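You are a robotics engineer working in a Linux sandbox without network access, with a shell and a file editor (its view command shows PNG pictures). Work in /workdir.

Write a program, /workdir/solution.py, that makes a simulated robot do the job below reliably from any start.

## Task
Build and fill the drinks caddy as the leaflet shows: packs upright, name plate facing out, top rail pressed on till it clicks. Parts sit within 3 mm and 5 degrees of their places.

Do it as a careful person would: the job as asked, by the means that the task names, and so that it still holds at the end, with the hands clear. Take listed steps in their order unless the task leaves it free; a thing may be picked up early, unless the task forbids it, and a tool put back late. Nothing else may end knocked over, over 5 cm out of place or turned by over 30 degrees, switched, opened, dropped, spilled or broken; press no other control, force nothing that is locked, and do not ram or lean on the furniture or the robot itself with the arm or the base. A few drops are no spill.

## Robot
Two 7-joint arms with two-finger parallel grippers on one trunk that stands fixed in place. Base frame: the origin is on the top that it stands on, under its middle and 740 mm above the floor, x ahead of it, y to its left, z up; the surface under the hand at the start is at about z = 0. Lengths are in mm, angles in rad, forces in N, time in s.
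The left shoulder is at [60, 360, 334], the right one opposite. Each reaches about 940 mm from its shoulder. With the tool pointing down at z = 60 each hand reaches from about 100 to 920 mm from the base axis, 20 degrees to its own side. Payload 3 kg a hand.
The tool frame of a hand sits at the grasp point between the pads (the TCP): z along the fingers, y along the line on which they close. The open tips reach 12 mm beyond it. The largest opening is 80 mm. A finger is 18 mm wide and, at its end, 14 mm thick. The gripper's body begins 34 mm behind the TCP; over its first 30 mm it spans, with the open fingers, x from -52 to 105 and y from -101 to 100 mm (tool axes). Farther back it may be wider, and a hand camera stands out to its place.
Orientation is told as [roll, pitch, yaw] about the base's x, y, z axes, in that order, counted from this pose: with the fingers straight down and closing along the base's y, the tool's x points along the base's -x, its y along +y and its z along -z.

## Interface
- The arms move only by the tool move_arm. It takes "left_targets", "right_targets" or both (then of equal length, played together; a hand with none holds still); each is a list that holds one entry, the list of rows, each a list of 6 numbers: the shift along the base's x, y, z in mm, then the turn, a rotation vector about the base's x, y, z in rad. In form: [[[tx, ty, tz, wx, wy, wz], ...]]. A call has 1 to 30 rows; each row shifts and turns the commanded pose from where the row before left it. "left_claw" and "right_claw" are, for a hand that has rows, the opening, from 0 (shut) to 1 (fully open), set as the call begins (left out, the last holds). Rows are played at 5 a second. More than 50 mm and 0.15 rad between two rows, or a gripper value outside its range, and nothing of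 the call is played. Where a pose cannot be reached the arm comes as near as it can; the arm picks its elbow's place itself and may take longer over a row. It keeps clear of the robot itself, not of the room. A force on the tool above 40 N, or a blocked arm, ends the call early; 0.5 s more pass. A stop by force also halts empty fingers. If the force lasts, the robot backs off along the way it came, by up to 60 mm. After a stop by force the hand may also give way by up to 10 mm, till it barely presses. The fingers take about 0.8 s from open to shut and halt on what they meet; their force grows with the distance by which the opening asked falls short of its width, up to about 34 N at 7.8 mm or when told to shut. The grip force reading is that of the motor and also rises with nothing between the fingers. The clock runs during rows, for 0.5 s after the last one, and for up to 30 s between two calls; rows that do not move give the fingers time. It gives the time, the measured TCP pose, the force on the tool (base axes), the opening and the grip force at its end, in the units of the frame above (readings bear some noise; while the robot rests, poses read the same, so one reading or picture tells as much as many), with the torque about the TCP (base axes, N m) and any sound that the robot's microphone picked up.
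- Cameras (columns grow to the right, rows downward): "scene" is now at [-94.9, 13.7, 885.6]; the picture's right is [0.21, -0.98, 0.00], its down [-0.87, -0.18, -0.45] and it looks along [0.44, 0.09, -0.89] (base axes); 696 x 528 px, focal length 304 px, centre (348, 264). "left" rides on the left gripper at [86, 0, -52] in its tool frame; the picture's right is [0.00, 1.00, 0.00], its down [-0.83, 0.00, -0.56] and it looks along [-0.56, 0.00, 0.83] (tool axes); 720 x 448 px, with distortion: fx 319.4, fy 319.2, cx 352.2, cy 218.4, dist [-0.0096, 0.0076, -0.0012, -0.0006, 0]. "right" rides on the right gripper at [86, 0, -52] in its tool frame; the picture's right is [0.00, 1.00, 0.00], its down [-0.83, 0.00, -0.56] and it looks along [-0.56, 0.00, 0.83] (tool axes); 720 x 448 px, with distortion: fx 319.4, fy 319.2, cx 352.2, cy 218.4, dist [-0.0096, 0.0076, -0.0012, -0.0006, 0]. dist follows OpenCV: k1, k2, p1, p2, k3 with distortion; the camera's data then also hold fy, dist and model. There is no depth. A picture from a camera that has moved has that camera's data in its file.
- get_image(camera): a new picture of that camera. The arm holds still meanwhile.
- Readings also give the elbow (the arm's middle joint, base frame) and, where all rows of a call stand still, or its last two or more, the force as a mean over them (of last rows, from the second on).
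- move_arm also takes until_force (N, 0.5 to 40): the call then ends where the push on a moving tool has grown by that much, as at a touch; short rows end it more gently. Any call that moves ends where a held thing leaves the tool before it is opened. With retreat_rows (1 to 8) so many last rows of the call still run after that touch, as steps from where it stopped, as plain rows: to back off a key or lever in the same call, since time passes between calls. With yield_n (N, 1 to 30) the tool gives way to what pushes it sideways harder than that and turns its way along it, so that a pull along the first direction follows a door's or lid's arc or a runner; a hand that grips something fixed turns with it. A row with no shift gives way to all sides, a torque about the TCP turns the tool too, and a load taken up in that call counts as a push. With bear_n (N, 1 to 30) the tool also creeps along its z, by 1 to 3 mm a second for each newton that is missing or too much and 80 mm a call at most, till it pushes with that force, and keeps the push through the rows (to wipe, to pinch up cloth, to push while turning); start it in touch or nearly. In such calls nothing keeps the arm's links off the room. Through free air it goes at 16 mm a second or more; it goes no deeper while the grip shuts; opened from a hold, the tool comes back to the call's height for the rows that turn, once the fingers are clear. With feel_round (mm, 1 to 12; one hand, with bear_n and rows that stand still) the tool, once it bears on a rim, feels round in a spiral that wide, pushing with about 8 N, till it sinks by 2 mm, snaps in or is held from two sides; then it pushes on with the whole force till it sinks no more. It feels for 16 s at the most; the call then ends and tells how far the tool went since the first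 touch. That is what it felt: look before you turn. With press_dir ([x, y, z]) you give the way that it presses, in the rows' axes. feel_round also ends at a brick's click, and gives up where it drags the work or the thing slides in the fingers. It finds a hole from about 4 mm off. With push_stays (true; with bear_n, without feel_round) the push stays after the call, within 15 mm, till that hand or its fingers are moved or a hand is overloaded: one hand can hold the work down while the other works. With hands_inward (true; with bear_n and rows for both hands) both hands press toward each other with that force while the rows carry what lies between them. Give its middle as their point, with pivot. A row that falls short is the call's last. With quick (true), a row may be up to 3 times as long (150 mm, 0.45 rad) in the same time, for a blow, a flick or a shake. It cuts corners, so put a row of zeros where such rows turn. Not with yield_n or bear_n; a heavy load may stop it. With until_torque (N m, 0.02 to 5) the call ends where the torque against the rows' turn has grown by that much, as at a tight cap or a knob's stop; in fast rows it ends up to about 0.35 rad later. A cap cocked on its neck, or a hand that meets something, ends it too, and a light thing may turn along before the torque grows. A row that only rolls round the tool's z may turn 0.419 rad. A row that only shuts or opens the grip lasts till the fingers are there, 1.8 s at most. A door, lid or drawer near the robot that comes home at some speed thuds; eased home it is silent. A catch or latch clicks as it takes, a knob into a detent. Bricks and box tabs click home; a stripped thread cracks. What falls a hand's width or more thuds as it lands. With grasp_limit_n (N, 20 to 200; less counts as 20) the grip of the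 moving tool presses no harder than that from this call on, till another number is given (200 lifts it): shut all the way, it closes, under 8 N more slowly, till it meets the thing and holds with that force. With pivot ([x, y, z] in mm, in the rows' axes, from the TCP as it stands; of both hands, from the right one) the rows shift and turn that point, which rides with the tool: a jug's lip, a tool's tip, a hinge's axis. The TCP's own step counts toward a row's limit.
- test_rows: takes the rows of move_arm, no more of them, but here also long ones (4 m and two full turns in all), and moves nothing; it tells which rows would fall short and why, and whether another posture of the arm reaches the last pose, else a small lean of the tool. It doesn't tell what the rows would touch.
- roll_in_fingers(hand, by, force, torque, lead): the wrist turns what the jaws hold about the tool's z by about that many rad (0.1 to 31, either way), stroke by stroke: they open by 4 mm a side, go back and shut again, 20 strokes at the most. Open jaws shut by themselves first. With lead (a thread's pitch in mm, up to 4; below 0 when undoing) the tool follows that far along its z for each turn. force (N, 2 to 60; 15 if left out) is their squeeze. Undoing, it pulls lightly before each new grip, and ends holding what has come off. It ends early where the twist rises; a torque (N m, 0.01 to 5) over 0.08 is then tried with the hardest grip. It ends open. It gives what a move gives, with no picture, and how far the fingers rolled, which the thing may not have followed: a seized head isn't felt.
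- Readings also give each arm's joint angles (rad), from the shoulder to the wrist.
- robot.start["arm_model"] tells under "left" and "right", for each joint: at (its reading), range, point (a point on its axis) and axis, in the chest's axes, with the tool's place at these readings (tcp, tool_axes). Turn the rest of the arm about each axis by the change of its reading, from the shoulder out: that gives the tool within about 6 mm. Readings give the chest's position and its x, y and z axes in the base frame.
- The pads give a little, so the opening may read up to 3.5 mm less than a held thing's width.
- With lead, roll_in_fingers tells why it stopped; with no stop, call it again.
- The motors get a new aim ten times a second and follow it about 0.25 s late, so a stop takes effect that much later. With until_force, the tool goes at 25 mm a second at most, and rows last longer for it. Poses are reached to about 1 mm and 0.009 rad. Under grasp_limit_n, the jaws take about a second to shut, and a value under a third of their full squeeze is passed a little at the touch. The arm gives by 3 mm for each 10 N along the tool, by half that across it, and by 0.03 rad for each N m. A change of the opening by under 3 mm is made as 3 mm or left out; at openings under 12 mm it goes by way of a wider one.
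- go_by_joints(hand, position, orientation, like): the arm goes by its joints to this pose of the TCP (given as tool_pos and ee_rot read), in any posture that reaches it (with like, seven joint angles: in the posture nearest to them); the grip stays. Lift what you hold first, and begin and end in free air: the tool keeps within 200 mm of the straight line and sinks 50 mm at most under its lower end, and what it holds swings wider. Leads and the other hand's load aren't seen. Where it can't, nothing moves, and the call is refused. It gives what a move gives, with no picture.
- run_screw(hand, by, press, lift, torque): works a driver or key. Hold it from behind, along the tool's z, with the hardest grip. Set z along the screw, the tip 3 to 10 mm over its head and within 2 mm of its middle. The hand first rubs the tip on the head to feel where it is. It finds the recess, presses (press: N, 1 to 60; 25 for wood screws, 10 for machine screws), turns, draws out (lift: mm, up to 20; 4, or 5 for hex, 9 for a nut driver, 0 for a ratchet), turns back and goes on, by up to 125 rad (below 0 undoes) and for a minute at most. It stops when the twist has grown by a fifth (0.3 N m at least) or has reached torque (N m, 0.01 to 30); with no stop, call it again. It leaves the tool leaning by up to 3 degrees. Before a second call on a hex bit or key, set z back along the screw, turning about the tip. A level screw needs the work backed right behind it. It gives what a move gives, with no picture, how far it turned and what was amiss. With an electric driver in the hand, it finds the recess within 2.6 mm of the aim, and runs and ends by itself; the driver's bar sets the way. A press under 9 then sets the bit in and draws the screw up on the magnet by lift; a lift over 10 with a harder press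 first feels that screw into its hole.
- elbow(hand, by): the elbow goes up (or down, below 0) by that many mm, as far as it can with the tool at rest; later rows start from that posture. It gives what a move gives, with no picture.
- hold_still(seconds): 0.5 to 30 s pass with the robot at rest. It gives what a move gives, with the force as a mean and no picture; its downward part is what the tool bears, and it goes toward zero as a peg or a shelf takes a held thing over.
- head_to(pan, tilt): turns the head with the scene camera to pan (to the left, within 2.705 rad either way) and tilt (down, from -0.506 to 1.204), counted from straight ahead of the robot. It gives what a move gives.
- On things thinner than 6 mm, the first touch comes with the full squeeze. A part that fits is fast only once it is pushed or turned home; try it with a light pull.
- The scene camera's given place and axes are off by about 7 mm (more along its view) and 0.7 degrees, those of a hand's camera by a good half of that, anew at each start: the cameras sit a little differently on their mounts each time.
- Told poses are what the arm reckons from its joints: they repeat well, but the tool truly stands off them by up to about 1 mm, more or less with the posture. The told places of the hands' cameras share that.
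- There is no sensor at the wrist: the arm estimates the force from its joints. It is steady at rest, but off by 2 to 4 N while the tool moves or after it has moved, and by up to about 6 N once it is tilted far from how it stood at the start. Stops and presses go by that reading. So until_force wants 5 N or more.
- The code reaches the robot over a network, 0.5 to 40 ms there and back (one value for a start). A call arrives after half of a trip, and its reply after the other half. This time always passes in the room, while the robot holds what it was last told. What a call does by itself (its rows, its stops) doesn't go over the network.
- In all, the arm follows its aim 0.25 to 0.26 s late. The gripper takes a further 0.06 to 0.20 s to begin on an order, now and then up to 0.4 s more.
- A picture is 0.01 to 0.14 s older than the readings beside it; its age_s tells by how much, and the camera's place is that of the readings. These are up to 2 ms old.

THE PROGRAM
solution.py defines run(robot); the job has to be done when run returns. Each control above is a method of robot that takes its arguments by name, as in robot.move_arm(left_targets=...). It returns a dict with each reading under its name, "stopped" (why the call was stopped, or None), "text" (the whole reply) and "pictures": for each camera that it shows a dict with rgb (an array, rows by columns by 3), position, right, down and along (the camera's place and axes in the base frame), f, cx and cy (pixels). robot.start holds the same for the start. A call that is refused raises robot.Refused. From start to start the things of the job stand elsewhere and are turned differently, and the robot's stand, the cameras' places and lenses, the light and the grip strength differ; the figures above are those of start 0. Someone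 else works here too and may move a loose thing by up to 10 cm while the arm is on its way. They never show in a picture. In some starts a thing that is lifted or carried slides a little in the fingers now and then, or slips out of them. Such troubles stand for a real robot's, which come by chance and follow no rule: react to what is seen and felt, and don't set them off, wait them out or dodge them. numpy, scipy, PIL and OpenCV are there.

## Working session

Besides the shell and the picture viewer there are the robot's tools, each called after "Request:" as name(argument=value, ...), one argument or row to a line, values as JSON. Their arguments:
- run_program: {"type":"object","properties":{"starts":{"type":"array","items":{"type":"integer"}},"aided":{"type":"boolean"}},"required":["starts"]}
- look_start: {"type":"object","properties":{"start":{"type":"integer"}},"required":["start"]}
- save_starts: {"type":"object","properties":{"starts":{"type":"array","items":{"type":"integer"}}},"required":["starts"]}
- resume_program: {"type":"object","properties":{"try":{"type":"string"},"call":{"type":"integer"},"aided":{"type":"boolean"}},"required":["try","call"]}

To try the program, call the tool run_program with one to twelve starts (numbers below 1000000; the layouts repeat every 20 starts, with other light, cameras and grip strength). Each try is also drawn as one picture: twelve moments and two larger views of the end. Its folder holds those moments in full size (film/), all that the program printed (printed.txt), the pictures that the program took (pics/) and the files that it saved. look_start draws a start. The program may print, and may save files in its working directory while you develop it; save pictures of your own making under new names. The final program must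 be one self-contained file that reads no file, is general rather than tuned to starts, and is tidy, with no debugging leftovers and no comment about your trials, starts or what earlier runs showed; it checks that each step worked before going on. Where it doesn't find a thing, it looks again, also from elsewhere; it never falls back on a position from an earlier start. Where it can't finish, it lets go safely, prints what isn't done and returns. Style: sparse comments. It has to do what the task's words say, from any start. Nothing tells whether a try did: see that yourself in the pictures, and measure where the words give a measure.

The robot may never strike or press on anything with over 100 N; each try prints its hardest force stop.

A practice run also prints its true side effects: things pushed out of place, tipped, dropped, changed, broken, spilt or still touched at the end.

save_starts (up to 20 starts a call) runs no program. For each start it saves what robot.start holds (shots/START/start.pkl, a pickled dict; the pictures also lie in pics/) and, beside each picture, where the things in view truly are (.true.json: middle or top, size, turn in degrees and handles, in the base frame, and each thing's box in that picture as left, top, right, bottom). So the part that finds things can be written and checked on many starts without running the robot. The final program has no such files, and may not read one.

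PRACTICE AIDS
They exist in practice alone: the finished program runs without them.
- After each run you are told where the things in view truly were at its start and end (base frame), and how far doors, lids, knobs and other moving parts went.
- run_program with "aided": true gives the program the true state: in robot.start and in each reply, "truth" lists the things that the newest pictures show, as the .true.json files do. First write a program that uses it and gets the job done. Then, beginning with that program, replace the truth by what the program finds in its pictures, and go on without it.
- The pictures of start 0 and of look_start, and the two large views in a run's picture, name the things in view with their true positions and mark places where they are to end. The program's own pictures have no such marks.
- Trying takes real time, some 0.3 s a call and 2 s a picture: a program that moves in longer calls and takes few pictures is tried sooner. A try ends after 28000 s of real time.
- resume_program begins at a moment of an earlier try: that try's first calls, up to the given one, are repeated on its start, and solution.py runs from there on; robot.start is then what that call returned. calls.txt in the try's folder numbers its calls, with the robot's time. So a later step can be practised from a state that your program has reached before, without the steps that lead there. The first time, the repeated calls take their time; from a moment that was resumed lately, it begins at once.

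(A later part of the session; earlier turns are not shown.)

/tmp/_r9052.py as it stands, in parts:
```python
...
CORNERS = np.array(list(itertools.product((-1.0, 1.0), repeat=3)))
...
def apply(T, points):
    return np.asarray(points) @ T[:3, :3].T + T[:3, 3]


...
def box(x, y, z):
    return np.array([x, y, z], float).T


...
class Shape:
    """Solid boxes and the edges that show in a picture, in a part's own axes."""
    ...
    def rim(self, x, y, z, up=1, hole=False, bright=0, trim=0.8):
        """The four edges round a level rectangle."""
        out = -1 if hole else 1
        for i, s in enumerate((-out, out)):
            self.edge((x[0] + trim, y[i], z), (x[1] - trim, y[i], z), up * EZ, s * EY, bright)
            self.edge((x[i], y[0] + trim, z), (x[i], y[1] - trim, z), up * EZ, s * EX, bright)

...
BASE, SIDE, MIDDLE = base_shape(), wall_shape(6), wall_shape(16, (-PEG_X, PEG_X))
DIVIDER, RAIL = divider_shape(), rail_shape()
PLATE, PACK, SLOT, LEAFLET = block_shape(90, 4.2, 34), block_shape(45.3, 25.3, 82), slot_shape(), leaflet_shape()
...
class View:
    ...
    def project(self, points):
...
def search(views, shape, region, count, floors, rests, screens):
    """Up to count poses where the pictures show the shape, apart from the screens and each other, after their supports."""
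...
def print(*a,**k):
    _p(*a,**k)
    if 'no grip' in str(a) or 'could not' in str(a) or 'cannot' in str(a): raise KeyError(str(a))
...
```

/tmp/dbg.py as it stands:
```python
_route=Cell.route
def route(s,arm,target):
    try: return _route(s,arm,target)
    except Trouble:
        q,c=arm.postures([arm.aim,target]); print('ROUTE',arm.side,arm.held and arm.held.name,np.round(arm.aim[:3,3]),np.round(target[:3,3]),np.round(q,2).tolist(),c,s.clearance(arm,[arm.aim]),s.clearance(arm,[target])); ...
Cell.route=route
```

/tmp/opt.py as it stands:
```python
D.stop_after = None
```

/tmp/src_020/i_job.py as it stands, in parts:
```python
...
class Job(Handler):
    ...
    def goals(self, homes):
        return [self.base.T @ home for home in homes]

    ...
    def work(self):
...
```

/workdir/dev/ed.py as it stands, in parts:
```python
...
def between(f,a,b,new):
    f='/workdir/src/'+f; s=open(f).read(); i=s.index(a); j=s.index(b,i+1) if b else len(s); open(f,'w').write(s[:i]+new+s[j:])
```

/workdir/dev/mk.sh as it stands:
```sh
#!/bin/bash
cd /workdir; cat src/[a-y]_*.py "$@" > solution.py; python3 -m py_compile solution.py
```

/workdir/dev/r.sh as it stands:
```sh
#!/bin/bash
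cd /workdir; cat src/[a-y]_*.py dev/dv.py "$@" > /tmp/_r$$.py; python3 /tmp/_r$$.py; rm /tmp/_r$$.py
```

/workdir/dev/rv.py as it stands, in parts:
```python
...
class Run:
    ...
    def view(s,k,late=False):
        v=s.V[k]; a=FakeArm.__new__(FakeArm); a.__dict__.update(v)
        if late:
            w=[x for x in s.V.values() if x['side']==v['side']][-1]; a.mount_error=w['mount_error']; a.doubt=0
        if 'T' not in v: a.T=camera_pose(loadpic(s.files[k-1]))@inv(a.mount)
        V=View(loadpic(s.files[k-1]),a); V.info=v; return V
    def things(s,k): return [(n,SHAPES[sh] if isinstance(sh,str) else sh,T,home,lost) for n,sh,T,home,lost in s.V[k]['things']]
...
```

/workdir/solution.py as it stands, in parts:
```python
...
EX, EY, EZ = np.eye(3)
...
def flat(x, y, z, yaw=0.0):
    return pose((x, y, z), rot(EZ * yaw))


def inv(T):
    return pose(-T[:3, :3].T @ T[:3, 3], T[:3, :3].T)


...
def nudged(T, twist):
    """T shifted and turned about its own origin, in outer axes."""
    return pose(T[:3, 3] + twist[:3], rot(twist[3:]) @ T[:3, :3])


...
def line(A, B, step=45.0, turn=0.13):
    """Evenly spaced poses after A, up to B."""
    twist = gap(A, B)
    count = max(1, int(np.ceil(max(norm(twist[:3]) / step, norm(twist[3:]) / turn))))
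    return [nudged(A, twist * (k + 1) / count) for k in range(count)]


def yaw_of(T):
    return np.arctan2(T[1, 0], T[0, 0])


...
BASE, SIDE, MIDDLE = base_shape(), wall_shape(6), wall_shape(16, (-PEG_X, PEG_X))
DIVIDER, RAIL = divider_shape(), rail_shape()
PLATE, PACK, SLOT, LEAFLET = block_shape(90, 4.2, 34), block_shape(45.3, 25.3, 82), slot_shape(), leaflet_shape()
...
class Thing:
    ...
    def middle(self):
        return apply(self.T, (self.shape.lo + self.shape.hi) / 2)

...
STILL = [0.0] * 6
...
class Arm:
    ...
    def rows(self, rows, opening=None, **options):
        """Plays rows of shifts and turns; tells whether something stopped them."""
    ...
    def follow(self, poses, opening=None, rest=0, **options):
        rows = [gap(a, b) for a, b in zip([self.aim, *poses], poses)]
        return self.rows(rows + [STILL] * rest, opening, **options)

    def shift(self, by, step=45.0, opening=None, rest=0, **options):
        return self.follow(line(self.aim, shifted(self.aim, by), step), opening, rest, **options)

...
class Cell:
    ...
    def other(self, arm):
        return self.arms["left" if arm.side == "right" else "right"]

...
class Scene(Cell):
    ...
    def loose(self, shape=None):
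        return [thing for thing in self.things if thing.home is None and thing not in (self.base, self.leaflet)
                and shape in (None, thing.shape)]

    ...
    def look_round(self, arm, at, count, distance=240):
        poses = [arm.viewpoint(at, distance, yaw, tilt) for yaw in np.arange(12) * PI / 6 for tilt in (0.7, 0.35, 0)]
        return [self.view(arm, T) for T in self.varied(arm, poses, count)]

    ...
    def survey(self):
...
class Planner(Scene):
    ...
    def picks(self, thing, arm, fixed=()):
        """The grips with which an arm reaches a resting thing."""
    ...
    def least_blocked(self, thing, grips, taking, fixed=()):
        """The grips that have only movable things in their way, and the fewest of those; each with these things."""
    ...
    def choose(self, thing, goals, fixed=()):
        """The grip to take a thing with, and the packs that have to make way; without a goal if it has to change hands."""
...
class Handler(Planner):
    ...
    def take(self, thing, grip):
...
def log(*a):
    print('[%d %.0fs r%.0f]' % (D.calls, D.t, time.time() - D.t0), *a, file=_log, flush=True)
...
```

```bash
cd /workdir && cat > /tmp/t.py <<'E'
def rack(L,g,w,h):
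    s=Shape([box((-L,L),sorted((k*g,k*(g+w))),(0,h)) for k in (-1,1)])
    for k in (-1,1): s.rim((-L,L),sorted((k*g,k*(g+w))),h)
    return s
def draw(V,items,s=2):
    im=cv2.resize(V.rgb.astype(np.uint8)[:,:,::-1],None,fx=s,fy=s,interpolation=cv2.INTER_CUBIC)
    for sh,T in items:
        for lo,hi in sh.boxes:
            for c in np.where(CORNERS>0,hi,lo):
                if c[2]>1:
                    u=(V.project(apply(T,c))+.5)*s-.5; cv2.circle(im,tuple(int(round(x)) for x in u),2,(0,255,0),-1)
    return im
R=Run('runs/023_start79')
it=[(rack(37,4,4,9),T) if sh is DIVIDER else (rack(31,3.1,4,9),T) for n,sh,T,h,l in R.things(22) if sh in (DIVIDER,PLATE)]
a=draw(R.view(104,True),it)
R=Run('runs/023_start62')
b=draw(R.view(42,True),[(rack(89,4,4,9),T) for n,sh,T,h,l in R.things(22) if sh is SIDE])
cv2.imwrite('v/m.png',np.vstack([a[100:560,150:1350],b[180:420,150:1350]]))
E
dev/r.sh dev/rv.py /tmp/t.py
```

```text
(no output)
```

View /workdir/v/m.png

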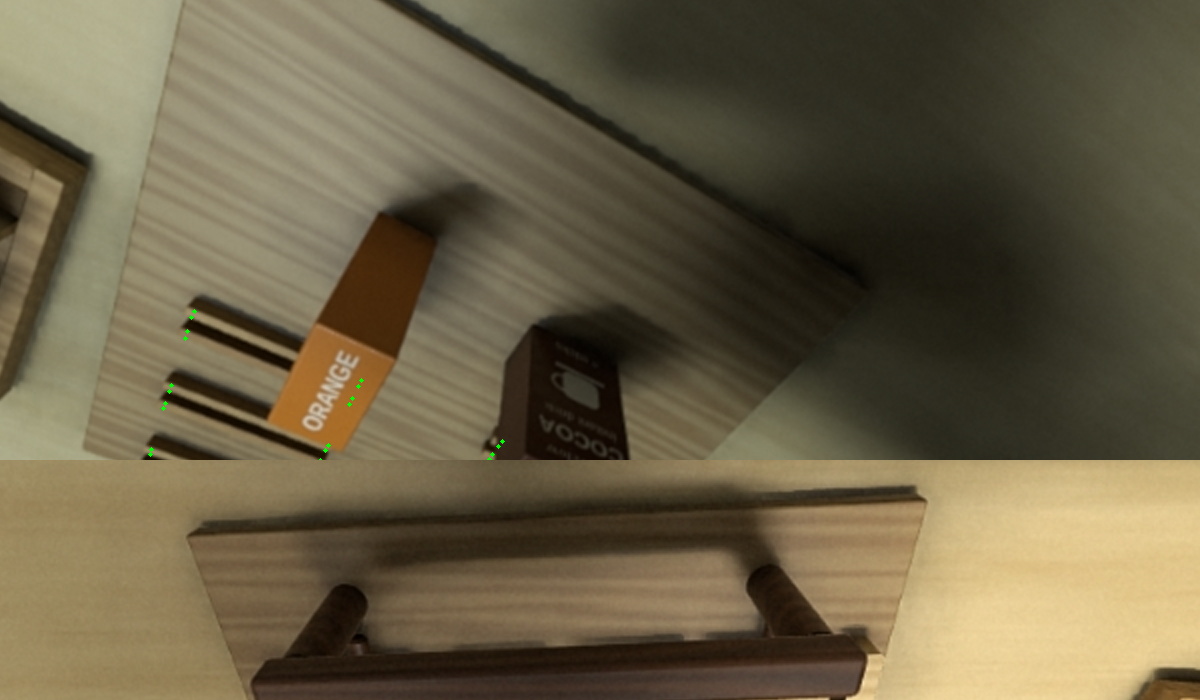

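```bash
cd /workdir && cat dev/md.sh dev/ed.py; sed -n 1,200p dev/dbg.py | cut -c1-260
```

```text
#!/bin/bash
# md.sh [stop_after|None] [state.pkl] [extra.py]
cd /workdir
echo "D.stop_after = ${1:-None}" > /tmp/opt.py
if [ -n "$2" ] && [ "$2" != "-" ]; then python3 -c "
import base64,zlib,sys
print('D.state = %r' % base64.b64encode(zlib.compress(open('$2','rb').read())).decode())" >> /tmp/opt.py; fi
dev/mk.sh dev/dbg.py /tmp/opt.py $3
def sub(f,a,b,cnt=1):
    f='/workdir/src/'+f; s=open(f).read(); assert a in s,(f,a); open(f,'w').write(s.replace(a,b,cnt))
def between(f,a,b,new):
    f='/workdir/src/'+f; s=open(f).read(); i=s.index(a); j=s.index(b,i+1) if b else len(s); open(f,'w').write(s[:i]+new+s[j:])


# ======== debugging wrapper
import json, time, pickle, base64, zlib, traceback, io
np.set_printoptions(precision=2, suppress=True, linewidth=200)
class D:
    calls = 0; t = 0; pics = 0; truth = {}; t0 = time.time(); n = 0; depth = 0; stop_after = None; state = None; overlays = True; troubles = 0; max_troubles = 10
_log = open('log.txt', 'w')
def log(*a):
    print('[%d %.0fs r%.0f]' % (D.calls, D.t, time.time() - D.t0), *a, file=_log, flush=True)
def P(T): return np.r_[T[:3, 3], np.degrees(Rotation.from_matrix(T[:3, :3]).as_euler('xyz'))].round(1) if T is not None else None
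def G(A, B):
    g = gap(A, B); return np.r_[g[:3], np.degrees(g[3:])].round(2)
_print = print
def print(*a, **k):
    if 'file' not in k:
        log('PRINT', *a); D.troubles += 1
        if D.troubles > D.max_troubles: D.max_troubles = 1e9; raise RuntimeError('too many troubles')
    _print(*a, **k)
class Spy:
    def __init__(s, r): s._r = r; s.start = r.start; s.Refused = r.Refused
    def __getattr__(s, name):
        f = getattr(s._r, name)
        def g(*a, **k):
            rep = f(*a, **k); D.calls += 1; D.t = rep.get('time_s', D.t)
            if name == 'get_image':
                D.pics += 1; tr = rep.get('truth')
                if tr: D.truth = tr if isinstance(tr, list) else tr['things']
            else:
                h = 'left' if 'left_targets' in k or k.get('hand') == 'left' else 'right'
                rows = k.get(h + '_targets', [[]])[0]
                extra = [l for l in rep['text'].split('\n') if not l.startswith(('left_', 'right_', 'time_s', 'chest', 'head pan', 'truth', 'stopped in', 'left joints', 'right joints'))]
                log('   ', name, h[0], len(rows), {a: (round(b, 2) if isinstance(b, float) else b) for a, b in k.items() if 'targets' not in a and a not in ('position', 'like', 'orientation')}, 'p', rep[h + '_tool_pos'], 'F', rep[h + '_force'], 'w', rep[h + '_
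            return rep
        return g
def _draw(v, items, screens=()):
    sc = 1.5; im = (255 * (v.rgb / 255) ** 0.8).astype(np.uint8); im = cv2.resize(im, None, fx=sc, fy=sc, interpolation=cv2.INTER_CUBIC)
    for shape, T in items:
        E = Edges(v, shape, T, 4, screens)
        if not E.count: continue
        off, r = E.match(1.5); ed = shape.outline(apply(inv(T), v.camera[:3, 3]))
        for k, o, rr in zip(E.index, off, r):
            uv = (v.project(apply(T, ed[k, :6].reshape(2, 3))) + .5) * sc - .5
            col = (0, 255, 0) if abs(o) < 0.7 and rr > .3 else (255, 255, 0) if abs(o) < 1.5 and rr > .3 else (255, 0, 0)
            m = uv.mean(0); uv = m + (uv - m) * 0.5
            cv2.line(im, tuple((uv[0] * 16).astype(int)), tuple((uv[1] * 16).astype(int)), col, 1, cv2.LINE_AA, 4)
    return np.ascontiguousarray(im[::-1, ::-1])
def overlay(tag, v, items, screens=()):
    if D.overlays: cv2.imwrite('o%03d_%s.jpg' % (getattr(v, 'pic', 0), tag.replace(' ', '')), _draw(v, items, screens)[..., ::-1], [1, 85])
def nearest(thing, T=None):
    T = thing.T if T is None else T
    if not D.truth: return ''
    c = apply(T, (thing.shape.lo + thing.shape.hi) / 2); t = min(D.truth, key=lambda t: norm(c - t['centre']))
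    return 'truth %s %s d=%s yaw %s tilt %s' % (t['name'], t['centre'], (c - t['centre']).round(1), t.get('yaw'), t.get('tilt'))
SHAPES = {k: v for k, v in list(globals().items()) if isinstance(v, Shape)}
class Pk(pickle.Pickler):
    def persistent_id(s, o):
        if isinstance(o, Spy): return 'robot'
        if isinstance(o, Shape):
            for k, v in SHAPES.items():
                if v is o: return k
        if isinstance(o, View): return 'view'
    def reducer_override(s, o):
        if isinstance(o, type) and globals().get(o.__name__) is o and o.__name__ in ('Job', 'Arm', 'Thing', 'Shape', 'Grip'): return eval, (o.__name__,)
        return NotImplemented
class Unpk(pickle.Unpickler):
    def persistent_load(s, k): return s.robot if k == 'robot' else None if k == 'view' else SHAPES[k]
    def find_class(s, m, n): return (lambda name: globals()[name]) if n == 'eval' else super().find_class(m, n)
def dump(o, name):
    b = io.BytesIO(); Pk(b).dump(o); open(name, 'wb').write(b.getvalue())
def wrapm(cls, name):
    def deco(f):
        if hasattr(cls, name):
            orig = getattr(cls, name); setattr(cls, name, lambda s, *a, **k: f(orig, s, *a, **k))
    return deco
@wrapm(Arm, 'rows')
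def _(o, s, *a, **k):
    r = o(s, *a, **k); log('      lag', G(s.aim, s.T), 'q', s.q); return r
_views = {}
@wrapm(Arm, 'look')
def _(o, s):
    v = o(s); v.pic = D.pics; D.last = v
    _views[v.pic] = dict(side=s.side, T=s.T, mount=s.mount, mount_error=s.mount_error, width=s.width, doubt=s.doubt, held=s.held and s.held.name, grasp=s.grasp, call=D.calls, truth=D.truth,
        things=[(t.name, [k for k, x in SHAPES.items() if x is t.shape][0], t.T, t.home, t.lost) for t in D.job.things])
    return v
@wrapm(Job, 'spot')
def _(o, s, views, thing, *a, **k):
    before = thing.T; r = o(s, views, thing, *a, **k)
    log('spot', thing.name, 'pic', views[0].pic, r, 'sup %.2f' % support(views, s.looks_of(thing), thing.T, s.screens(thing)), P(thing.T), 'moved', G(before, thing.T), nearest(thing))
    overlay('spot_' + thing.name, views[0], [(s.looks_of(thing), thing.T)], s.screens(thing))
    return r
@wrapm(Job, 'feel_grasp')
def _(o, s, arm, view, *a, **k):
    before = arm.grasp; r = o(s, arm, view, *a, **k); T = view.tool @ inv(arm.grasp)
    log('grasp', arm.held.name, 'pic', view.pic, 'sup %.2f' % r, 'change in tool', G(inv(before), inv(arm.grasp)), 'at', P(T), nearest(arm.held, T))
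    overlay('grasp_' + arm.held.name, view, [(arm.held.shape, T)])
    return r
@wrapm(Job, 'take')
def _(o, s, thing, grip, *a, **k):
    log('TAKE', thing.name, grip.arm.side, P(thing.T), 'grasp', P(grip.grasp), 'w', grip.width, 'cost %.1f' % grip.cost, 'goal', P(grip.goal)); r = o(s, thing, grip, *a, **k); log('taken', r); return r
@wrapm(Job, 'let_go')
def _(o, s, arm, *a, **k):
    if arm.held: log('let go', arm.held.name, 'on base', P(inv(s.base.T) @ arm.T @ inv(arm.grasp)))
    return o(s, arm, *a, **k)
@wrapm(Job, 'align')
def _(o, s, arm, target, *a, **k):
    log('align from', G(arm.T, target)); r = o(s, arm, target, *a, **k); log('align to', G(arm.T, target)); return r
@wrapm(Job, 'creep')
def _(o, s, arm, *a, **k):
    r = o(s, arm, *a, **k); log('crept to', P(inv(s.base.T) @ arm.T @ inv(arm.grasp))); return r
@wrapm(Job, 'check')
def _(o, s, arm, thing, home):
    try: o(s, arm, thing, home)
    finally: log('CHECKED', thing.name, thing.home is not None, nearest(thing))
@wrapm(Job, 'hand_over')
def _(o, s, giver, *a, **k):
    log('HANDOVER from', giver.side, giver.held.name, P(giver.grasp)); return o(s, giver, *a, **k)
@wrapm(Job, 'close_on')
def _(o, s, thing, grip, away):
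    log('close on', thing.name, grip.arm.side, P(thing.T), 'grasp', P(grip.grasp), nearest(thing))
    if away is not EZ: overlay('pass_' + thing.name, D.last, [(thing.shape, thing.T)])
    r = o(s, thing, grip, away); log('closed', r, P(grip.arm.grasp)); return r
@wrapm(Job, 'inspect')
def _(o, s, arm):
    log('INSPECT', arm.held.name, P(arm.grasp)); r = o(s, arm); log('inspected', P(arm.grasp)); return r
@wrapm(Job, 'unfold')
def _(o, s, arm): log('UNFOLD', arm.q); o(s, arm); log('unfolded', arm.q)
@wrapm(Job, 'straighten')
def _(o, s, a):
    q = a.q; o(s, a)
    if abs(q[2]) > 0.4: log('STRAIGHTEN', a.side, q, '->', a.q, 'lag', G(a.aim, a.T))
@wrapm(Job, 'tamp')
def _(o, s, arm, thing, high): log('TAMP', thing.name, high); o(s, arm, thing, high)
@wrapm(Job, 'sits')
def _(o, s, views, thing, home):
    r = o(s, views, thing, home); log('sits', thing.name, r, 'pic', views[0].pic, 'lost', thing.lost, G(s.base.T @ home, thing.T)); overlay('sits_' + thing.name, views[0], [(thing.shape, thing.T)], s.screens(thing)); return r
@wrapm(Job, 'rock')
def _(o, s, arm, *a):
    r = o(s, arm, *a); log('ROCKED to', P(inv(s.base.T) @ arm.T @ inv(arm.grasp))); return r
@wrapm(Job, 'set_down')
def _(o, s, grip):
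    log('SET DOWN', grip.arm.held.name, P(grip.goal)); return o(s, grip)
@wrapm(Job, 'find_again')
def _(o, s, thing):
    log('FIND AGAIN', thing.name, P(thing.T)); o(s, thing); log('found again', P(thing.T), nearest(thing)); overlay('again_' + thing.name, D.last, [(thing.shape, thing.T)], s.screens(thing))
@wrapm(Job, 'go')
def _(o, s, arm, target, *a, **k):
    try: return o(s, arm, target, *a, **k)
    except Trouble: log('go failed', arm.side, P(target), 'at', P(arm.T), 'q', arm.q, 'planned', arm.postures([target])[0][0]); raise
@wrapm(Job, 'survey')
def _(o, s):
    o(s)
    for t in s.things: log('found', t.name, P(t.T))
    for a in s.arms.values(): log('mount', a.side, G(np.eye(4), a.mount_error))
@wrapm(Job, 'easiest')
def _(o, s, *a):
    D.n += 1; dump(s, 'state_%04d.pkl' % D.calls); dump(_views, 'views.pkl')
    if D.stop_after is not None and D.n > D.stop_after: raise Trouble('debug stop')
    r = o(s, *a); log('=== INSTALL', r[1].name); return r
@wrapm(Job, '__init__')
def _(o, s, robot):
    D.job = s
    if D.state:
        u = Unpk(io.BytesIO(zlib.decompress(base64.b64decode(D.state)))); u.robot = robot; old = u.load(); s.__dict__.update(old.__dict__)
        s.survey = lambda: None; todo = s.todo; s.steps = lambda: todo
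        type(s).survey = lambda s: None; type(s).steps = lambda s: todo; del s.survey, s.steps
    else: o(s, robot)
_run = run
def run(robot):
    try: _run(Spy(robot))
    except Exception:
        log(traceback.format_exc()); _print(traceback.format_exc()[-600:])
    dump(_views, 'views.pkl'); log('END')
```

```bash
cd /workdir && cat > /tmp/e.py <<'E'
from ed import *
between('i_job.py','        things = self.loose(tasks[0][1])','    def work(','''        things = [thing for thing in self.loose() if any(thing.name == task[0] for task in tasks)]
        cost, blocked = np.full((2, len(tasks), len(things)), 999.0)
        for (i, (name, _, homes)), (j, thing) in itertools.product(enumerate(tasks), enumerate(things)):
            if thing.name == name:
                grip, blocking = self.choose(thing, self.goals(homes))
                cost[i, j] = grip.cost if grip else 99
                blocked[i, j] = sum(1 if other.shape is PACK else 9 for other in blocking) if grip else 99
        i, j = min(zip(*linear_sum_assignment(cost ** 2 + 30 * (blocked % 9))), key=lambda pair: blocked[pair])
        return tasks[i], things[j]

''')
E
PYTHONPATH=dev python3 /tmp/e.py
cat > dev/drop.py <<'E'

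# ---- test: drop parts and photograph them
def drop(s, thing, rng):
    for arm in sorted(s.arms.values(), key=lambda a: -a.shoulder[1] * (thing.middle[1] - 200)):
        grips = s.least_blocked(thing, s.picks(thing, arm, s.loose()), True, s.loose())
        if grips and s.take(thing, grips[0][0]): break
    else: return log('NO GRIP', thing.name)
    T = arm.T @ inv(arm.grasp)
    side = rng.uniform(2, 8) * rng.choice([-1, 1])
    tw = np.r_[T[:3, 1] * side + T[:3, 0] * rng.normal() * 4 + EZ * rng.uniform(-15, 0), T[:3, 0] * rng.normal() * 0.1 + EZ * rng.normal() * 0.04]
    arm.follow(line(arm.aim, nudged(arm.aim, tw)), rest=1)
    arm.held = None; thing.T = arm.T @ inv(arm.grasp); thing.lost = True
    arm.rows([STILL], 45 + thing.shape.hi[1] * 2)
    arm.shift(EZ * 50)
    s.fallen.append(thing)
    views = s.look_round(arm, thing.middle * (1, 1, 0) + 15 * EZ, 5, 270)
    log('DROPPED', thing.name, s.things.index(thing), [v.pic for v in views], tw.round(2))
    s.outlines.append(Thing('x', Shape([box((thing.shape.lo[0] - 10, thing.shape.hi[0] + 10), (-50, 50), (0, 30))]), flat(*thing.middle[:2], 10, yaw_of(thing.T))))
def _work(s):
    s.survey(); s.fallen = []
    rng = np.random.default_rng(int(abs(s.base.T[0, 3]) * 100))
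    dv = sorted(s.loose(DIVIDER), key=lambda t: t.T[1, 3])
    pick = lambda l: l[rng.integers(len(l))]
    right = [pick(dv[2:]), pick(dv[:2] + s.loose(PLATE) * 2)]
    packs = [p for p in s.loose(PACK) if p.T[2, 2] > .9]
    for thing in right + [pick(packs), pick(s.loose(SIDE)), pick(s.loose(RAIL) * 2 + s.loose(MIDDLE))]:
        try: drop(s, thing, rng)
        except Trouble as t: log('trouble', t)
Job.work = _work
E
dev/md.sh None - dev/drop.py && python3 -m py_compile solution.py && echo ok
```

```text
ok
```

Request:
run_program(
  starts=[61,62,63,65,66,68,69,72],
  aided=true,
)

```text
start 61: the program ran to its end; ended at 324 s after 178 calls; force stops 0; side effects: none; picture: runs/024_start61/film.png
truly, at the start (base frame, mm): caddy base middle [289.0, 185.0, 9.0], turned -89.0 degrees; long side middle [232.0, 502.0, 37.0], turned -89.0 degrees; long side middle [297.0, 503.0, 37.0], turned -89.0 degrees; thick middle wall middle [367.0, 504.0, 44.0], turned -89.0 degrees; dark divider middle [226.0, -55.0, 33.0], turned 0.0 degrees; dark divider middle [226.0, -195.0, 33.0], turned 0.0 degrees; dark divider middle [272.0, -55.0, 33.0], turned 0.0 degrees; dark divider middle [272.0, -195.0, 33.0], turned 0.0 degrees; dark divider middle [318.0, -55.0, 33.0], turned 0.0 degrees; name plate middle [318.0, -195.0, 27.0], turned -90.0 degrees; orange drink pack middle [543.0, -135.0, 23.0], turned 103.0 degrees; cocoa drink pack middle [369.0, -151.0, 51.0], turned -178.0 degrees; lemon drink pack middle [537.0, -243.0, 23.0], turned -2.0 degrees; mint drink pack middle [437.0, -169.0, 51.0], turned -173.0 degrees; berry drink pack middle [364.0, -221.0, 51.0], turned -13.0 degrees; coffee drink pack middle [409.0, 53.0, 41.0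], turned -148.0 degrees
truly, at the end (base frame, mm): caddy base middle [289.0, 185.0, 9.0], turned -89.0 degrees; long side middle [229.0, 502.0, 37.0], turned -89.0 degrees; long side middle [261.0, 508.0, 18.0], turned -89.0 degrees; thick middle wall middle [405.0, 491.0, 18.0], turned -90.0 degrees; dark divider middle [195.0, -58.0, 10.0], turned -180.0 degrees; dark divider middle [226.0, -195.0, 33.0], turned 0.0 degrees; dark divider middle [272.0, -55.0, 33.0], turned 0.0 degrees; dark divider middle [272.0, -195.0, 33.0], turned 0.0 degrees; dark divider middle [318.0, -55.0, 33.0], turned 0.0 degrees; name plate middle [318.0, -195.0, 27.0], turned -90.0 degrees; orange drink pack middle [543.0, -135.0, 23.0], turned 103.0 degrees; cocoa drink pack middle [369.0, -151.0, 51.0], turned -178.0 degrees; lemon drink pack middle [537.0, -243.0, 23.0], turned -2.0 degrees; mint drink pack middle [437.0, -169.0, 51.0], turned -173.0 degrees; berry drink pack middle [364.0, -221.0, 51.0], turned -13.0 degrees; coffee drink pack middle [409.0, 53.0, 41.0], turned -148.0 degrees
Looking again: a divider is missing

start 62: the program ran to its end; ended at 269 s after 150 calls; force stops 0; side effects: none; picture: runs/024_start62/film.png
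truly, at the start (base frame, mm): caddy base middle [246.0, 75.0, 9.0], turned -6.0 degrees; long side middle [231.0, 393.0, 37.0], turned -87.0 degrees; long side middle [296.0, 396.0, 37.0], turned -87.0 degrees; thick middle wall middle [366.0, 400.0, 44.0], turned -87.0 degrees; dark divider middle [224.0, -155.0, 33.0], turned 0.0 degrees; dark divider middle [225.0, -295.0, 33.0], turned 0.0 degrees; dark divider middle [270.0, -154.0, 33.0], turned 0.0 degrees; dark divider middle [271.0, -294.0, 33.0], turned 0.0 degrees; dark divider middle [316.0, -154.0, 33.0], turned 0.0 degrees; name plate middle [317.0, -294.0, 27.0], turned -90.0 degrees; orange drink pack middle [412.0, -51.0, 41.0], turned -4.0 degrees; cocoa drink pack middle [379.0, -260.0, 51.0], turned -90.0 degrees; lemon drink pack middle [445.0, -331.0, 51.0], turned -90.0 degrees; mint drink pack middle [378.0, -116.0, 51.0], turned -90.0 degrees; berry drink pack middle [379.0, -332.0, 51.0], turned -90.0 degrees; coffee drink pack middle [445.0, -259.0, 51.0], turned -90.0 degrees
truly, at the end (base frame, mm): caddy base middle [246.0, 75.0, 9.0], turned -6.0 degrees; long side middle [227.0, 394.0, 37.0], turned -87.0 degrees; long side middle [296.0, 396.0, 37.0], turned -87.0 degrees; thick middle wall middle [356.0, 403.0, 44.0], turned -88.0 degrees; dark divider middle [225.0, -158.0, 22.0], turned -177.0 degrees; dark divider middle [225.0, -295.0, 33.0], turned 0.0 degrees; dark divider middle [270.0, -154.0, 33.0], turned 0.0 degrees; dark divider middle [271.0, -294.0, 33.0], turned 0.0 degrees; dark divider middle [316.0, -154.0, 33.0], turned 0.0 degrees; name plate middle [317.0, -294.0, 27.0], turned -90.0 degrees; orange drink pack middle [412.0, -51.0, 41.0], turned -4.0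 degrees; cocoa drink pack middle [379.0, -260.0, 51.0], turned -90.0 degrees; lemon drink pack middle [456.0, -332.0, 51.0], turned -91.0 degrees; mint drink pack middle [378.0, -116.0, 51.0], turned -90.0 degrees; berry drink pack middle [379.0, -332.0, 51.0], turned -90.0 degrees; coffee drink pack middle [445.0, -259.0, 51.0], turned -90.0 degrees

start 63: the program ran to its end; ended at 309 s after 174 calls; force stops 0; side effects: none; picture: runs/024_start63/film.png
truly, at the start (base frame, mm): caddy base middle [293.0, 180.0, 9.0], turned -90.0 degrees; long side middle [224.0, 488.0, 37.0], turned -85.0 degrees; long side middle [289.0, 494.0, 37.0], turned -85.0 degrees; thick middle wall middle [359.0, 501.0, 44.0], turned -85.0 degrees; dark divider middle [226.0, -55.0, 33.0], turned 0.0 degrees; dark divider middle [226.0, -195.0, 33.0], turned 0.0 degrees; dark divider middle [272.0, -55.0, 33.0], turned 0.0 degrees; dark divider middle [272.0, -195.0, 33.0], turned 0.0 degrees; dark divider middle [318.0, -55.0, 33.0], turned 0.0 degrees; name plate middle [318.0, -195.0, 27.0], turned -90.0 degrees; orange drink pack middle [411.0, 51.0, 41.0], turned -58.0 degrees; cocoa drink pack middle [380.0, -161.0, 51.0], turned -90.0 degrees; lemon drink pack middle [450.0, -324.0, 13.0], turned 175.0 degrees; mint drink pack middle [366.0, -33.0, 51.0], turned 162.0 degrees; berry drink pack middle [380.0, -233.0, 51.0], turned -90.0 degrees; coffee drink pack middle [432.0, -152.0, 51.0], turned -70.0 degrees
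truly, at the end (base frame, mm): caddy base middle [293.0, 180.0, 9.0], turned -90.0 degrees; long side middle [224.0, 488.0, 37.0], turned -85.0 degrees; long side middle [283.0, 494.0, 46.0], turned -86.0 degrees; thick middle wall middle [350.0, 506.0, 44.0], turned -84.0 degrees; dark divider middle [229.0, -59.0, 22.0], turned -179.0 degrees; dark divider middle [204.0, -190.0, 14.0], turned -180.0 degrees; dark divider middle [272.0, -55.0, 33.0], turned 0.0 degrees; dark divider middle [272.0, -195.0, 33.0], turned 0.0 degrees; dark divider middle [318.0, -55.0, 33.0], turned 0.0 degrees; name plate middle [318.0, -195.0, 27.0], turned -90.0 degrees; orange drink pack middle [411.0, 51.0, 41.0], turned -58.0 degrees; cocoa drink pack middle [380.0, -161.0, 51.0], turned -90.0 degrees; lemon drink pack middle [450.0, -324.0, 13.0], turned 175.0 degrees; mint drink pack middle [366.0, -33.0, 51.0], turned 162.0 degrees; berry drink pack middle [373.0, -234.0, 51.0], turned -93.0 degrees; coffee drink pack middle [432.0, -152.0, 51.0], turned -70.0 degrees

start 65: the program ran to its end; ended at 286 s after 150 calls; force stops 0; side effects: none; picture: runs/024_start65/film.png
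truly, at the start (base frame, mm): caddy base middle [232.0, 89.0, 9.0], turned -157.0 degrees; long side middle [228.0, 383.0, 37.0], turned -86.0 degrees; long side middle [292.0, 387.0, 37.0], turned -86.0 degrees; thick middle wall middle [362.0, 392.0, 44.0], turned -86.0 degrees; dark divider middle [225.0, -158.0, 33.0], turned -3.0 degrees; dark divider middle [217.0, -298.0, 33.0], turned -3.0 degrees; dark divider middle [271.0, -161.0, 33.0], turned -3.0 degrees; dark divider middle [263.0, -300.0, 33.0], turned -3.0 degrees; dark divider middle [317.0, -163.0, 33.0], turned -3.0 degrees; name plate middle [309.0, -303.0, 27.0], turned -93.0 degrees; orange drink pack middle [529.0, -169.0, 15.0], turned 113.0 degrees; cocoa drink pack middle [365.0, -304.0, 51.0], turned -80.0 degrees; lemon drink pack middle [519.0, -387.0, 13.0], turned 75.0 degrees; mint drink pack middle [365.0, -128.0, 51.0], turned -117.0 degrees; berry drink pack middle [354.0, -369.0, 51.0], turned 5.0 degrees; coffee drink pack middle [417.0, -169.0, 51.0], turned 88.0 degrees
truly, at the end (base frame, mm): caddy base middle [232.0, 89.0, 9.0], turned -157.0 degrees; long side middle [222.0, 379.0, 22.0], turned -86.0 degrees; long side middle [289.0, 387.0, 37.0], turned -86.0 degrees; thick middle wall middle [329.0, 390.0, 21.0], turned -86.0 degrees; dark divider middle [225.0, -158.0, 33.0], turned -3.0 degrees; dark divider middle [217.0, -298.0, 33.0], turned -3.0 degrees; dark divider middle [271.0, -161.0, 33.0], turned -3.0 degrees; dark divider middle [263.0, -300.0, 33.0], turned -3.0 degrees; dark divider middle [317.0, -163.0, 33.0], turned -3.0 degrees; name plate middle [309.0, -303.0, 27.0], turned -93.0 degrees; orange drink pack middle [529.0, -169.0, 15.0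], turned 113.0 degrees; cocoa drink pack middle [365.0, -304.0, 51.0], turned -80.0 degrees; lemon drink pack middle [519.0, -387.0, 13.0], turned 75.0 degrees; mint drink pack middle [365.0, -128.0, 51.0], turned -117.0 degrees; berry drink pack middle [354.0, -369.0, 51.0], turned 5.0 degrees; coffee drink pack middle [417.0, -169.0, 51.0], turned 88.0 degrees
Looking again: a divider is missing

start 66: the program ran to its end; ended at 260 s after 147 calls; force stops 0; side effects: none; picture: runs/024_start66/film.png
truly, at the start (base frame, mm): caddy base middle [243.0, 84.0, 9.0], turned 155.0 degrees; long side middle [229.0, 412.0, 37.0], turned -90.0 degrees; long side middle [294.0, 412.0, 37.0], turned -90.0 degrees; thick middle wall middle [364.0, 412.0, 44.0], turned -90.0 degrees; dark divider middle [226.0, -155.0, 33.0], turned 0.0 degrees; dark divider middle [226.0, -295.0, 33.0], turned 0.0 degrees; dark divider middle [272.0, -155.0, 33.0], turned 0.0 degrees; dark divider middle [272.0, -295.0, 33.0], turned 0.0 degrees; dark divider middle [318.0, -155.0, 33.0], turned 0.0 degrees; name plate middle [318.0, -295.0, 27.0], turned -90.0 degrees; orange drink pack middle [443.0, -46.0, 41.0], turned -7.0 degrees; cocoa drink pack middle [363.0, -261.0, 51.0], turned 18.0 degrees; lemon drink pack middle [524.0, -318.0, 13.0], turned -85.0 degrees; mint drink pack middle [469.0, -184.0, 51.0], turned -68.0 degrees; berry drink pack middle [371.0, -325.0, 51.0], turned 77.0 degrees; coffee drink pack middle [446.0, -261.0, 51.0], turned -90.0 degrees
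truly, at the end (base frame, mm): caddy base middle [243.0, 84.0, 9.0], turned 155.0 degrees; long side middle [256.0, 414.0, 19.0], turned -89.0 degrees; long side middle [294.0, 412.0, 37.0], turned -90.0 degrees; thick middle wall middle [397.0, 401.0, 18.0], turned -90.0 degrees; dark divider middle [226.0, -155.0, 33.0], turned 0.0 degrees; dark divider middle [226.0, -295.0, 33.0], turned 0.0 degrees; dark divider middle [272.0, -155.0, 33.0], turned 0.0 degrees; dark divider middle [272.0, -295.0, 33.0], turned 0.0 degrees; dark divider middle [339.0, -159.0, 19.0], turned 180.0 degrees; name plate middle [318.0, -295.0, 27.0], turned -90.0 degrees; orange drink pack middle [441.0, -42.0, 41.0], turned -8.0 degrees; cocoa drink pack middle [363.0, -261.0, 51.0], turned 18.0 degrees; lemon drink pack middle [524.0, -318.0, 13.0], turned -85.0 degrees; mint drink pack middle [469.0, -184.0, 51.0], turned -68.0 degrees; berry drink pack middle [371.0, -325.0, 51.0], turned 77.0 degrees; coffee drink pack middle [446.0, -261.0, 51.0], turned -90.0 degrees

start 68: the program ran to its end; ended at 258 s after 144 calls; force stops 0; side effects: none; picture: runs/024_start68/film.png
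truly, at the start (base frame, mm): caddy base middle [258.0, 196.0, 9.0], turned 178.0 degrees; long side middle [233.0, 507.0, 37.0], turned -90.0 degrees; long side middle [298.0, 507.0, 37.0], turned -90.0 degrees; thick middle wall middle [368.0, 508.0, 44.0], turned -90.0 degrees; dark divider middle [226.0, -55.0, 33.0], turned 0.0 degrees; dark divider middle [226.0, -195.0, 33.0], turned 0.0 degrees; dark divider middle [272.0, -55.0, 33.0], turned 0.0 degrees; dark divider middle [272.0, -195.0, 33.0], turned 0.0 degrees; dark divider middle [318.0, -55.0, 33.0], turned 0.0 degrees; name plate middle [318.0, -195.0, 27.0], turned -90.0 degrees; orange drink pack middle [457.0, -92.0, 51.0], turned -123.0 degrees; cocoa drink pack middle [396.0, -165.0, 51.0], turned 37.0 degrees; lemon drink pack middle [446.0, -233.0, 51.0], turned -90.0 degrees; mint drink pack middle [420.0, -23.0, 51.0], turned 106.0 degrees; berry drink pack middle [380.0, -233.0, 51.0], turned -90.0 degrees; coffee drink pack middle [544.0, -143.0, 23.0], turned 0.0 degrees
truly, at the end (base frame, mm): caddy base middle [258.0, 196.0, 9.0], turned 178.0 degrees; long side middle [230.0, 507.0, 37.0], turned -90.0 degrees; long side middle [263.0, 502.0, 18.0], turned -90.0 degrees; thick middle wall middle [327.0, 507.0, 21.0], turned -90.0 degrees; dark divider middle [226.0, -55.0, 33.0], turned 0.0 degrees; dark divider middle [226.0, -195.0, 33.0], turned 0.0 degrees; dark divider middle [292.0, -64.0, 22.0], turned 160.0 degrees; dark divider middle [272.0, -195.0, 33.0], turned 0.0 degrees; dark divider middle [320.0, -55.0, 33.0], turned 0.0 degrees; name plate middle [318.0, -195.0, 27.0], turned -90.0 degrees; orange drink pack middle [457.0, -92.0, 51.0], turned -123.0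 degrees; cocoa drink pack middle [396.0, -165.0, 51.0], turned 37.0 degrees; lemon drink pack middle [443.0, -236.0, 51.0], turned -90.0 degrees; mint drink pack middle [420.0, -23.0, 51.0], turned 106.0 degrees; berry drink pack middle [380.0, -233.0, 51.0], turned -90.0 degrees; coffee drink pack middle [544.0, -143.0, 23.0], turned 0.0 degrees

start 69: the program ran to its end; ended at 311 s after 176 calls; force stops 0; side effects: none; picture: runs/024_start69/film.png
truly, at the start (base frame, mm): caddy base middle [322.0, 213.0, 9.0], turned -178.0 degrees; long side middle [224.0, 478.0, 37.0], turned -85.0 degrees; long side middle [288.0, 484.0, 37.0], turned -85.0 degrees; thick middle wall middle [358.0, 491.0, 44.0], turned -85.0 degrees; dark divider middle [226.0, -55.0, 33.0], turned 0.0 degrees; dark divider middle [226.0, -195.0, 33.0], turned 0.0 degrees; dark divider middle [272.0, -55.0, 33.0], turned 0.0 degrees; dark divider middle [272.0, -195.0, 33.0], turned 0.0 degrees; dark divider middle [318.0, -55.0, 33.0], turned 0.0 degrees; name plate middle [318.0, -195.0, 27.0], turned -90.0 degrees; orange drink pack middle [446.0, -89.0, 51.0], turned -90.0 degrees; cocoa drink pack middle [380.0, -161.0, 51.0], turned -90.0 degrees; lemon drink pack middle [533.0, -265.0, 13.0], turned 86.0 degrees; mint drink pack middle [362.0, -15.0, 51.0], turned -171.0 degrees; berry drink pack middle [380.0, -233.0, 51.0], turned -90.0 degrees; coffee drink pack middle [446.0, -161.0, 51.0], turned -90.0 degrees
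truly, at the end (base frame, mm): caddy base middle [322.0, 213.0, 9.0], turned -178.0 degrees; long side middle [224.0, 478.0, 37.0], turned -85.0 degrees; long side middle [262.0, 482.0, 18.0], turned -84.0 degrees; thick middle wall middle [397.0, 491.0, 36.0], turned -85.0 degrees; dark divider middle [226.0, -55.0, 33.0], turned 0.0 degrees; dark divider middle [246.0, -186.0, 22.0], turned -164.0 degrees; dark divider middle [267.0, -60.0, 42.0], turned 2.0 degrees; dark divider middle [272.0, -195.0, 33.0], turned 0.0 degrees; dark divider middle [318.0, -55.0, 33.0], turned 0.0 degrees; name plate middle [318.0, -195.0, 27.0], turned -90.0 degrees; orange drink pack middle [446.0, -89.0, 51.0], turned -90.0 degrees; cocoa drink pack middle [380.0, -161.0, 51.0], turned -90.0 degrees; lemon drink pack middle [533.0, -265.0, 13.0], turned 86.0 degrees; mint drink pack middle [362.0, -15.0, 51.0], turned -171.0 degrees; berry drink pack middle [380.0, -233.0, 51.0], turned -90.0 degrees; coffee drink pack middle [446.0, -161.0, 51.0], turned -90.0 degrees

start 72: the program ran to its end; ended at 273 s after 144 calls; force stops 0; side effects: none; picture: runs/024_start72/film.png
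truly, at the start (base frame, mm): caddy base middle [236.0, 184.0, 9.0], turned -161.0 degrees; long side middle [225.0, 508.0, 37.0], turned -96.0 degrees; long side middle [289.0, 501.0, 37.0], turned -96.0 degrees; thick middle wall middle [359.0, 494.0, 44.0], turned -96.0 degrees; dark divider middle [226.0, -55.0, 33.0], turned 0.0 degrees; dark divider middle [226.0, -195.0, 33.0], turned 0.0 degrees; dark divider middle [272.0, -55.0, 33.0], turned 0.0 degrees; dark divider middle [272.0, -195.0, 33.0], turned 0.0 degrees; dark divider middle [318.0, -55.0, 33.0], turned 0.0 degrees; name plate middle [318.0, -195.0, 27.0], turned -90.0 degrees; orange drink pack middle [537.0, -61.0, 15.0], turned -67.0 degrees; cocoa drink pack middle [380.0, -161.0, 51.0], turned -90.0 degrees; lemon drink pack middle [448.0, -330.0, 23.0], turned 68.0 degrees; mint drink pack middle [399.0, -7.0, 51.0], turned 75.0 degrees; berry drink pack middle [380.0, -233.0, 51.0], turned -90.0 degrees; coffee drink pack middle [465.0, -178.0, 51.0], turned 2.0 degrees
truly, at the end (base frame, mm): caddy base middle [236.0, 184.0, 9.0], turned -161.0 degrees; long side middle [199.0, 510.0, 16.0], turned -95.0 degrees; long side middle [289.0, 501.0, 37.0], turned -96.0 degrees; thick middle wall middle [363.0, 498.0, 44.0], turned -97.0 degrees; dark divider middle [226.0, -55.0, 33.0], turned 0.0 degrees; dark divider middle [226.0, -195.0, 33.0], turned 0.0 degrees; dark divider middle [275.0, -54.0, 22.0], turned 178.0 degrees; dark divider middle [272.0, -195.0, 33.0], turned 0.0 degrees; dark divider middle [318.0, -55.0, 33.0], turned 0.0 degrees; name plate middle [318.0, -195.0, 27.0], turned -90.0 degrees; orange drink pack middle [537.0, -61.0, 15.0], turned -67.0 degrees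; cocoa drink pack middle [386.0, -158.0, 51.0], turned -90.0 degrees; lemon drink pack middle [448.0, -330.0, 23.0], turned 68.0 degrees; mint drink pack middle [399.0, -7.0, 51.0], turned 75.0 degrees; berry drink pack middle [380.0, -233.0, 51.0], turned -90.0 degrees; coffee drink pack middle [465.0, -178.0, 51.0], turned 2.0 degrees
```

```bash
cd /workdir && grep -hE "DROPPED|NO GRIP|trouble" runs/024_start6[1268]/log.txt | cut -c1-90 | head -24; cat > /tmp/t.py <<'E'
import re
ims=[]
for st,nm in ((61,'divider'),(62,'divider'),(63,'divider'),(66,'divider'),(68,'divider'),(69,'divider'),(61,'long'),(69,'middle'),(65,'middle')):
    R=Run('runs/024_start%d'%st)
    l=[l for l in open(R.d+'/log.txt') if 'DROPPED '+nm in l][0]
    ks=eval(re.search(r'\d+ (\[\d+(, \d+)*\])',l).group(1))
    V=R.view(ks[1]); ims.append(V.rgb[40:330,130:590,::-1].astype(np.uint8)[::-1,::-1])
cv2.imwrite('v/m.png',np.vstack([np.hstack(ims[i:i+3]) for i in (0,3,6)]))
E
dev/r.sh dev/rv.py /tmp/t.py
```

```text
[107 210s r339] DROPPED divider 6 [35, 36, 37, 38, 39] [-7.05 -4.22 -1.75  0.    0.04 -0.0
[107 210s r340] NO GRIP name plate
[128 243s r395] DROPPED malt 14 [41, 42, 43, 44, 45] [ 7.98 -1.19 -2.21 -0.    0.02  0.02]
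[152 278s r454] DROPPED long side 2 [47, 48, 49, 50, 51] [ -8.     6.62 -12.63  -0.     0.
[177 319s r515] DROPPED middle wall 3 [53, 54, 55, 56, 57] [-2.13 -8.98 -0.27  0.   -0.11 
[78 161s r279] DROPPED divider 6 [23, 24, 25, 26, 27] [ 3.35 -1.33 -2.61  0.   -0.13  0.06
[78 161s r279] NO GRIP name plate
[97 191s r331] DROPPED lemon 17 [29, 30, 31, 32, 33] [ 7.5  -1.49 -6.5   0.   -0.05 -0.02]
[126 232s r403] DROPPED long side 1 [35, 36, 37, 38, 39] [ -5.06   0.96 -11.42   0.    -0.
[149 262s r458] DROPPED middle wall 3 [41, 42, 43, 44, 45] [ -8.02   3.78 -13.3   -0.     
[82 161s r269] DROPPED divider 9 [23, 24, 25, 26, 27] [ -3.38  -3.12 -14.86   0.     0.07 
[82 161s r269] NO GRIP name plate
[101 193s r322] DROPPED orange 15 [29, 30, 31, 32, 33] [-2.2   5.59 -1.49 -0.02  0.   -0.0
[123 222s r375] DROPPED long side 1 [35, 36, 37, 38, 39] [-3.39 -0.17 -2.93 -0.    0.14  0
[144 251s r428] DROPPED middle wall 3 [41, 42, 43, 44, 45] [ 5.37 -3.9  -8.4  -0.   -0.06 
[76 152s r255] DROPPED divider 8 [23, 24, 25, 26, 27] [ -2.68  -8.68 -12.72  -0.    -0.   
[76 152s r255] NO GRIP name plate
[95 185s r314] DROPPED lemon 17 [29, 30, 31, 32, 33] [ -5.79  -3.56 -13.84  -0.    -0.04  
[124 228s r388] DROPPED long side 2 [35, 36, 37, 38, 39] [-6.78 -6.56 -7.06  0.   -0.02  0
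[143 255s r437] DROPPED top rail 4 [41, 42, 43, 44, 45] [ -1.98  -5.38 -10.82  -0.     0. Traceback (most recent call last):
  File "/tmp/_r9806.py", line 2020, in <module>
    l=[l for l in open(R.d+'/log.txt') if 'DROPPED '+nm in l][0]
      ~~~~~~~~~~~~~~~~~~~~~~~~~~~~~~~~~~~~~~~~~~~~~~~~~~~~~~~^^^
IndexError: list index out of range
```

View /workdir/v/m.png

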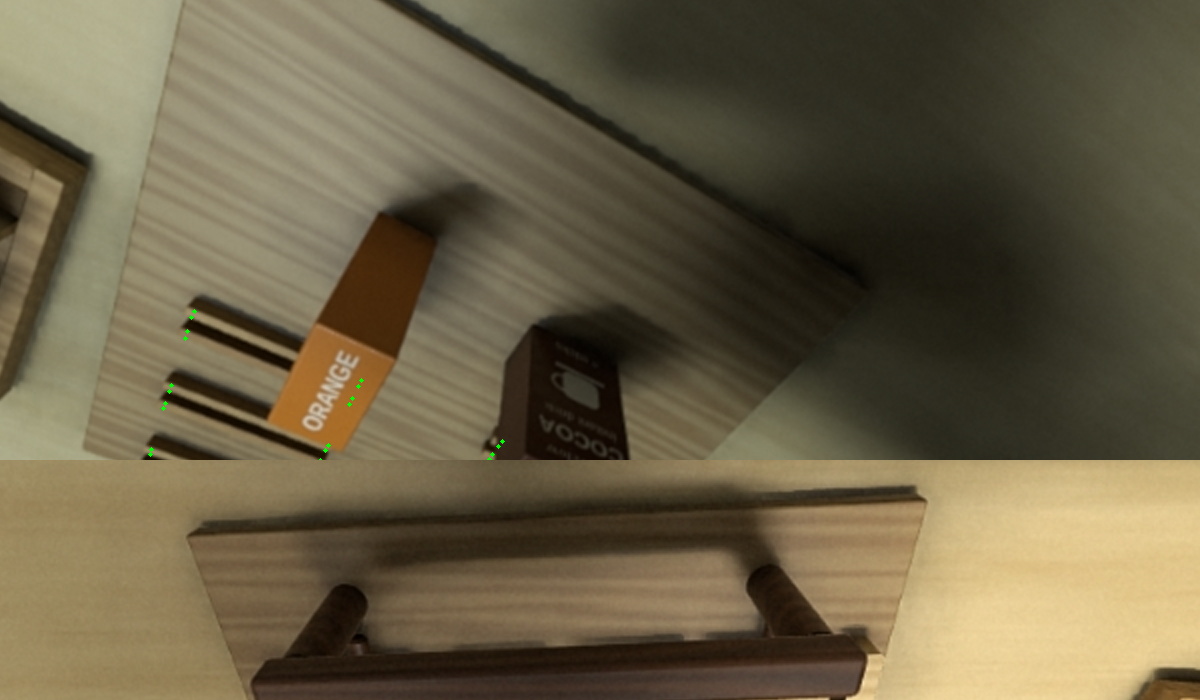

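```bash
cd /workdir && cat > dev/drops.py <<'E'
import re
def drops():
    for d in sorted(glob.glob('runs/024_start*')):
        R=Run(d)
        for l in open(d+'/log.txt'):
            m=re.search(r'DROPPED (.*) (\d+) (\[\d+(, \d+)*\])',l)
            if m: yield R,m.group(1),int(m.group(2)),eval(m.group(3))
E
cat > /tmp/t.py <<'E'
ims=[]; A=list(drops()); print([(i,a[0].d[-2:],a[1]) for i,a in enumerate(A)])
for R,nm,i,ks in [a for a in A if a[1] in('divider','name plate')][:9]+[a for a in A if a[1] in ('top rail',)][:3]:
    V=R.view(ks[1]); ims.append(V.rgb[100:340,160:560,::-1].astype(np.uint8)[::-1,::-1])
while len(ims)%3: ims.append(ims[0]*0)
cv2.imwrite('v/m.png',np.vstack([np.hstack(ims[i:i+3]) for i in range(0,len(ims),3)]))
E
dev/r.sh dev/rv.py dev/drops.py /tmp/t.py
```

```text
[(0, '61', 'divider'), (1, '61', 'malt'), (2, '61', 'long side'), (3, '61', 'middle wall'), (4, '62', 'divider'), (5, '62', 'lemon'), (6, '62', 'long side'), (7, '62', 'middle wall'), (8, '63', 'divider'), (9, '63', 'divider'), (10, '63', 'berry'), (11, '63', 'long side'), (12, '63', 'middle wall'), (13, '65', 'malt'), (14, '65', 'long side'), (15, '65', 'top rail'), (16, '66', 'divider'), (17, '66', 'orange'), (18, '66', 'long side'), (19, '66', 'middle wall'), (20, '68', 'divider'), (21, '68', 'lemon'), (22, '68', 'long side'), (23, '68', 'top rail'), (24, '69', 'divider'), (25, '69', 'divider'), (26, '69', 'chai'), (27, '69', 'long side'), (28, '69', 'middle wall'), (29, '72', 'divider'), (30, '72', 'cocoa'), (31, '72', 'long side'), (32, '72', 'middle wall')]
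```

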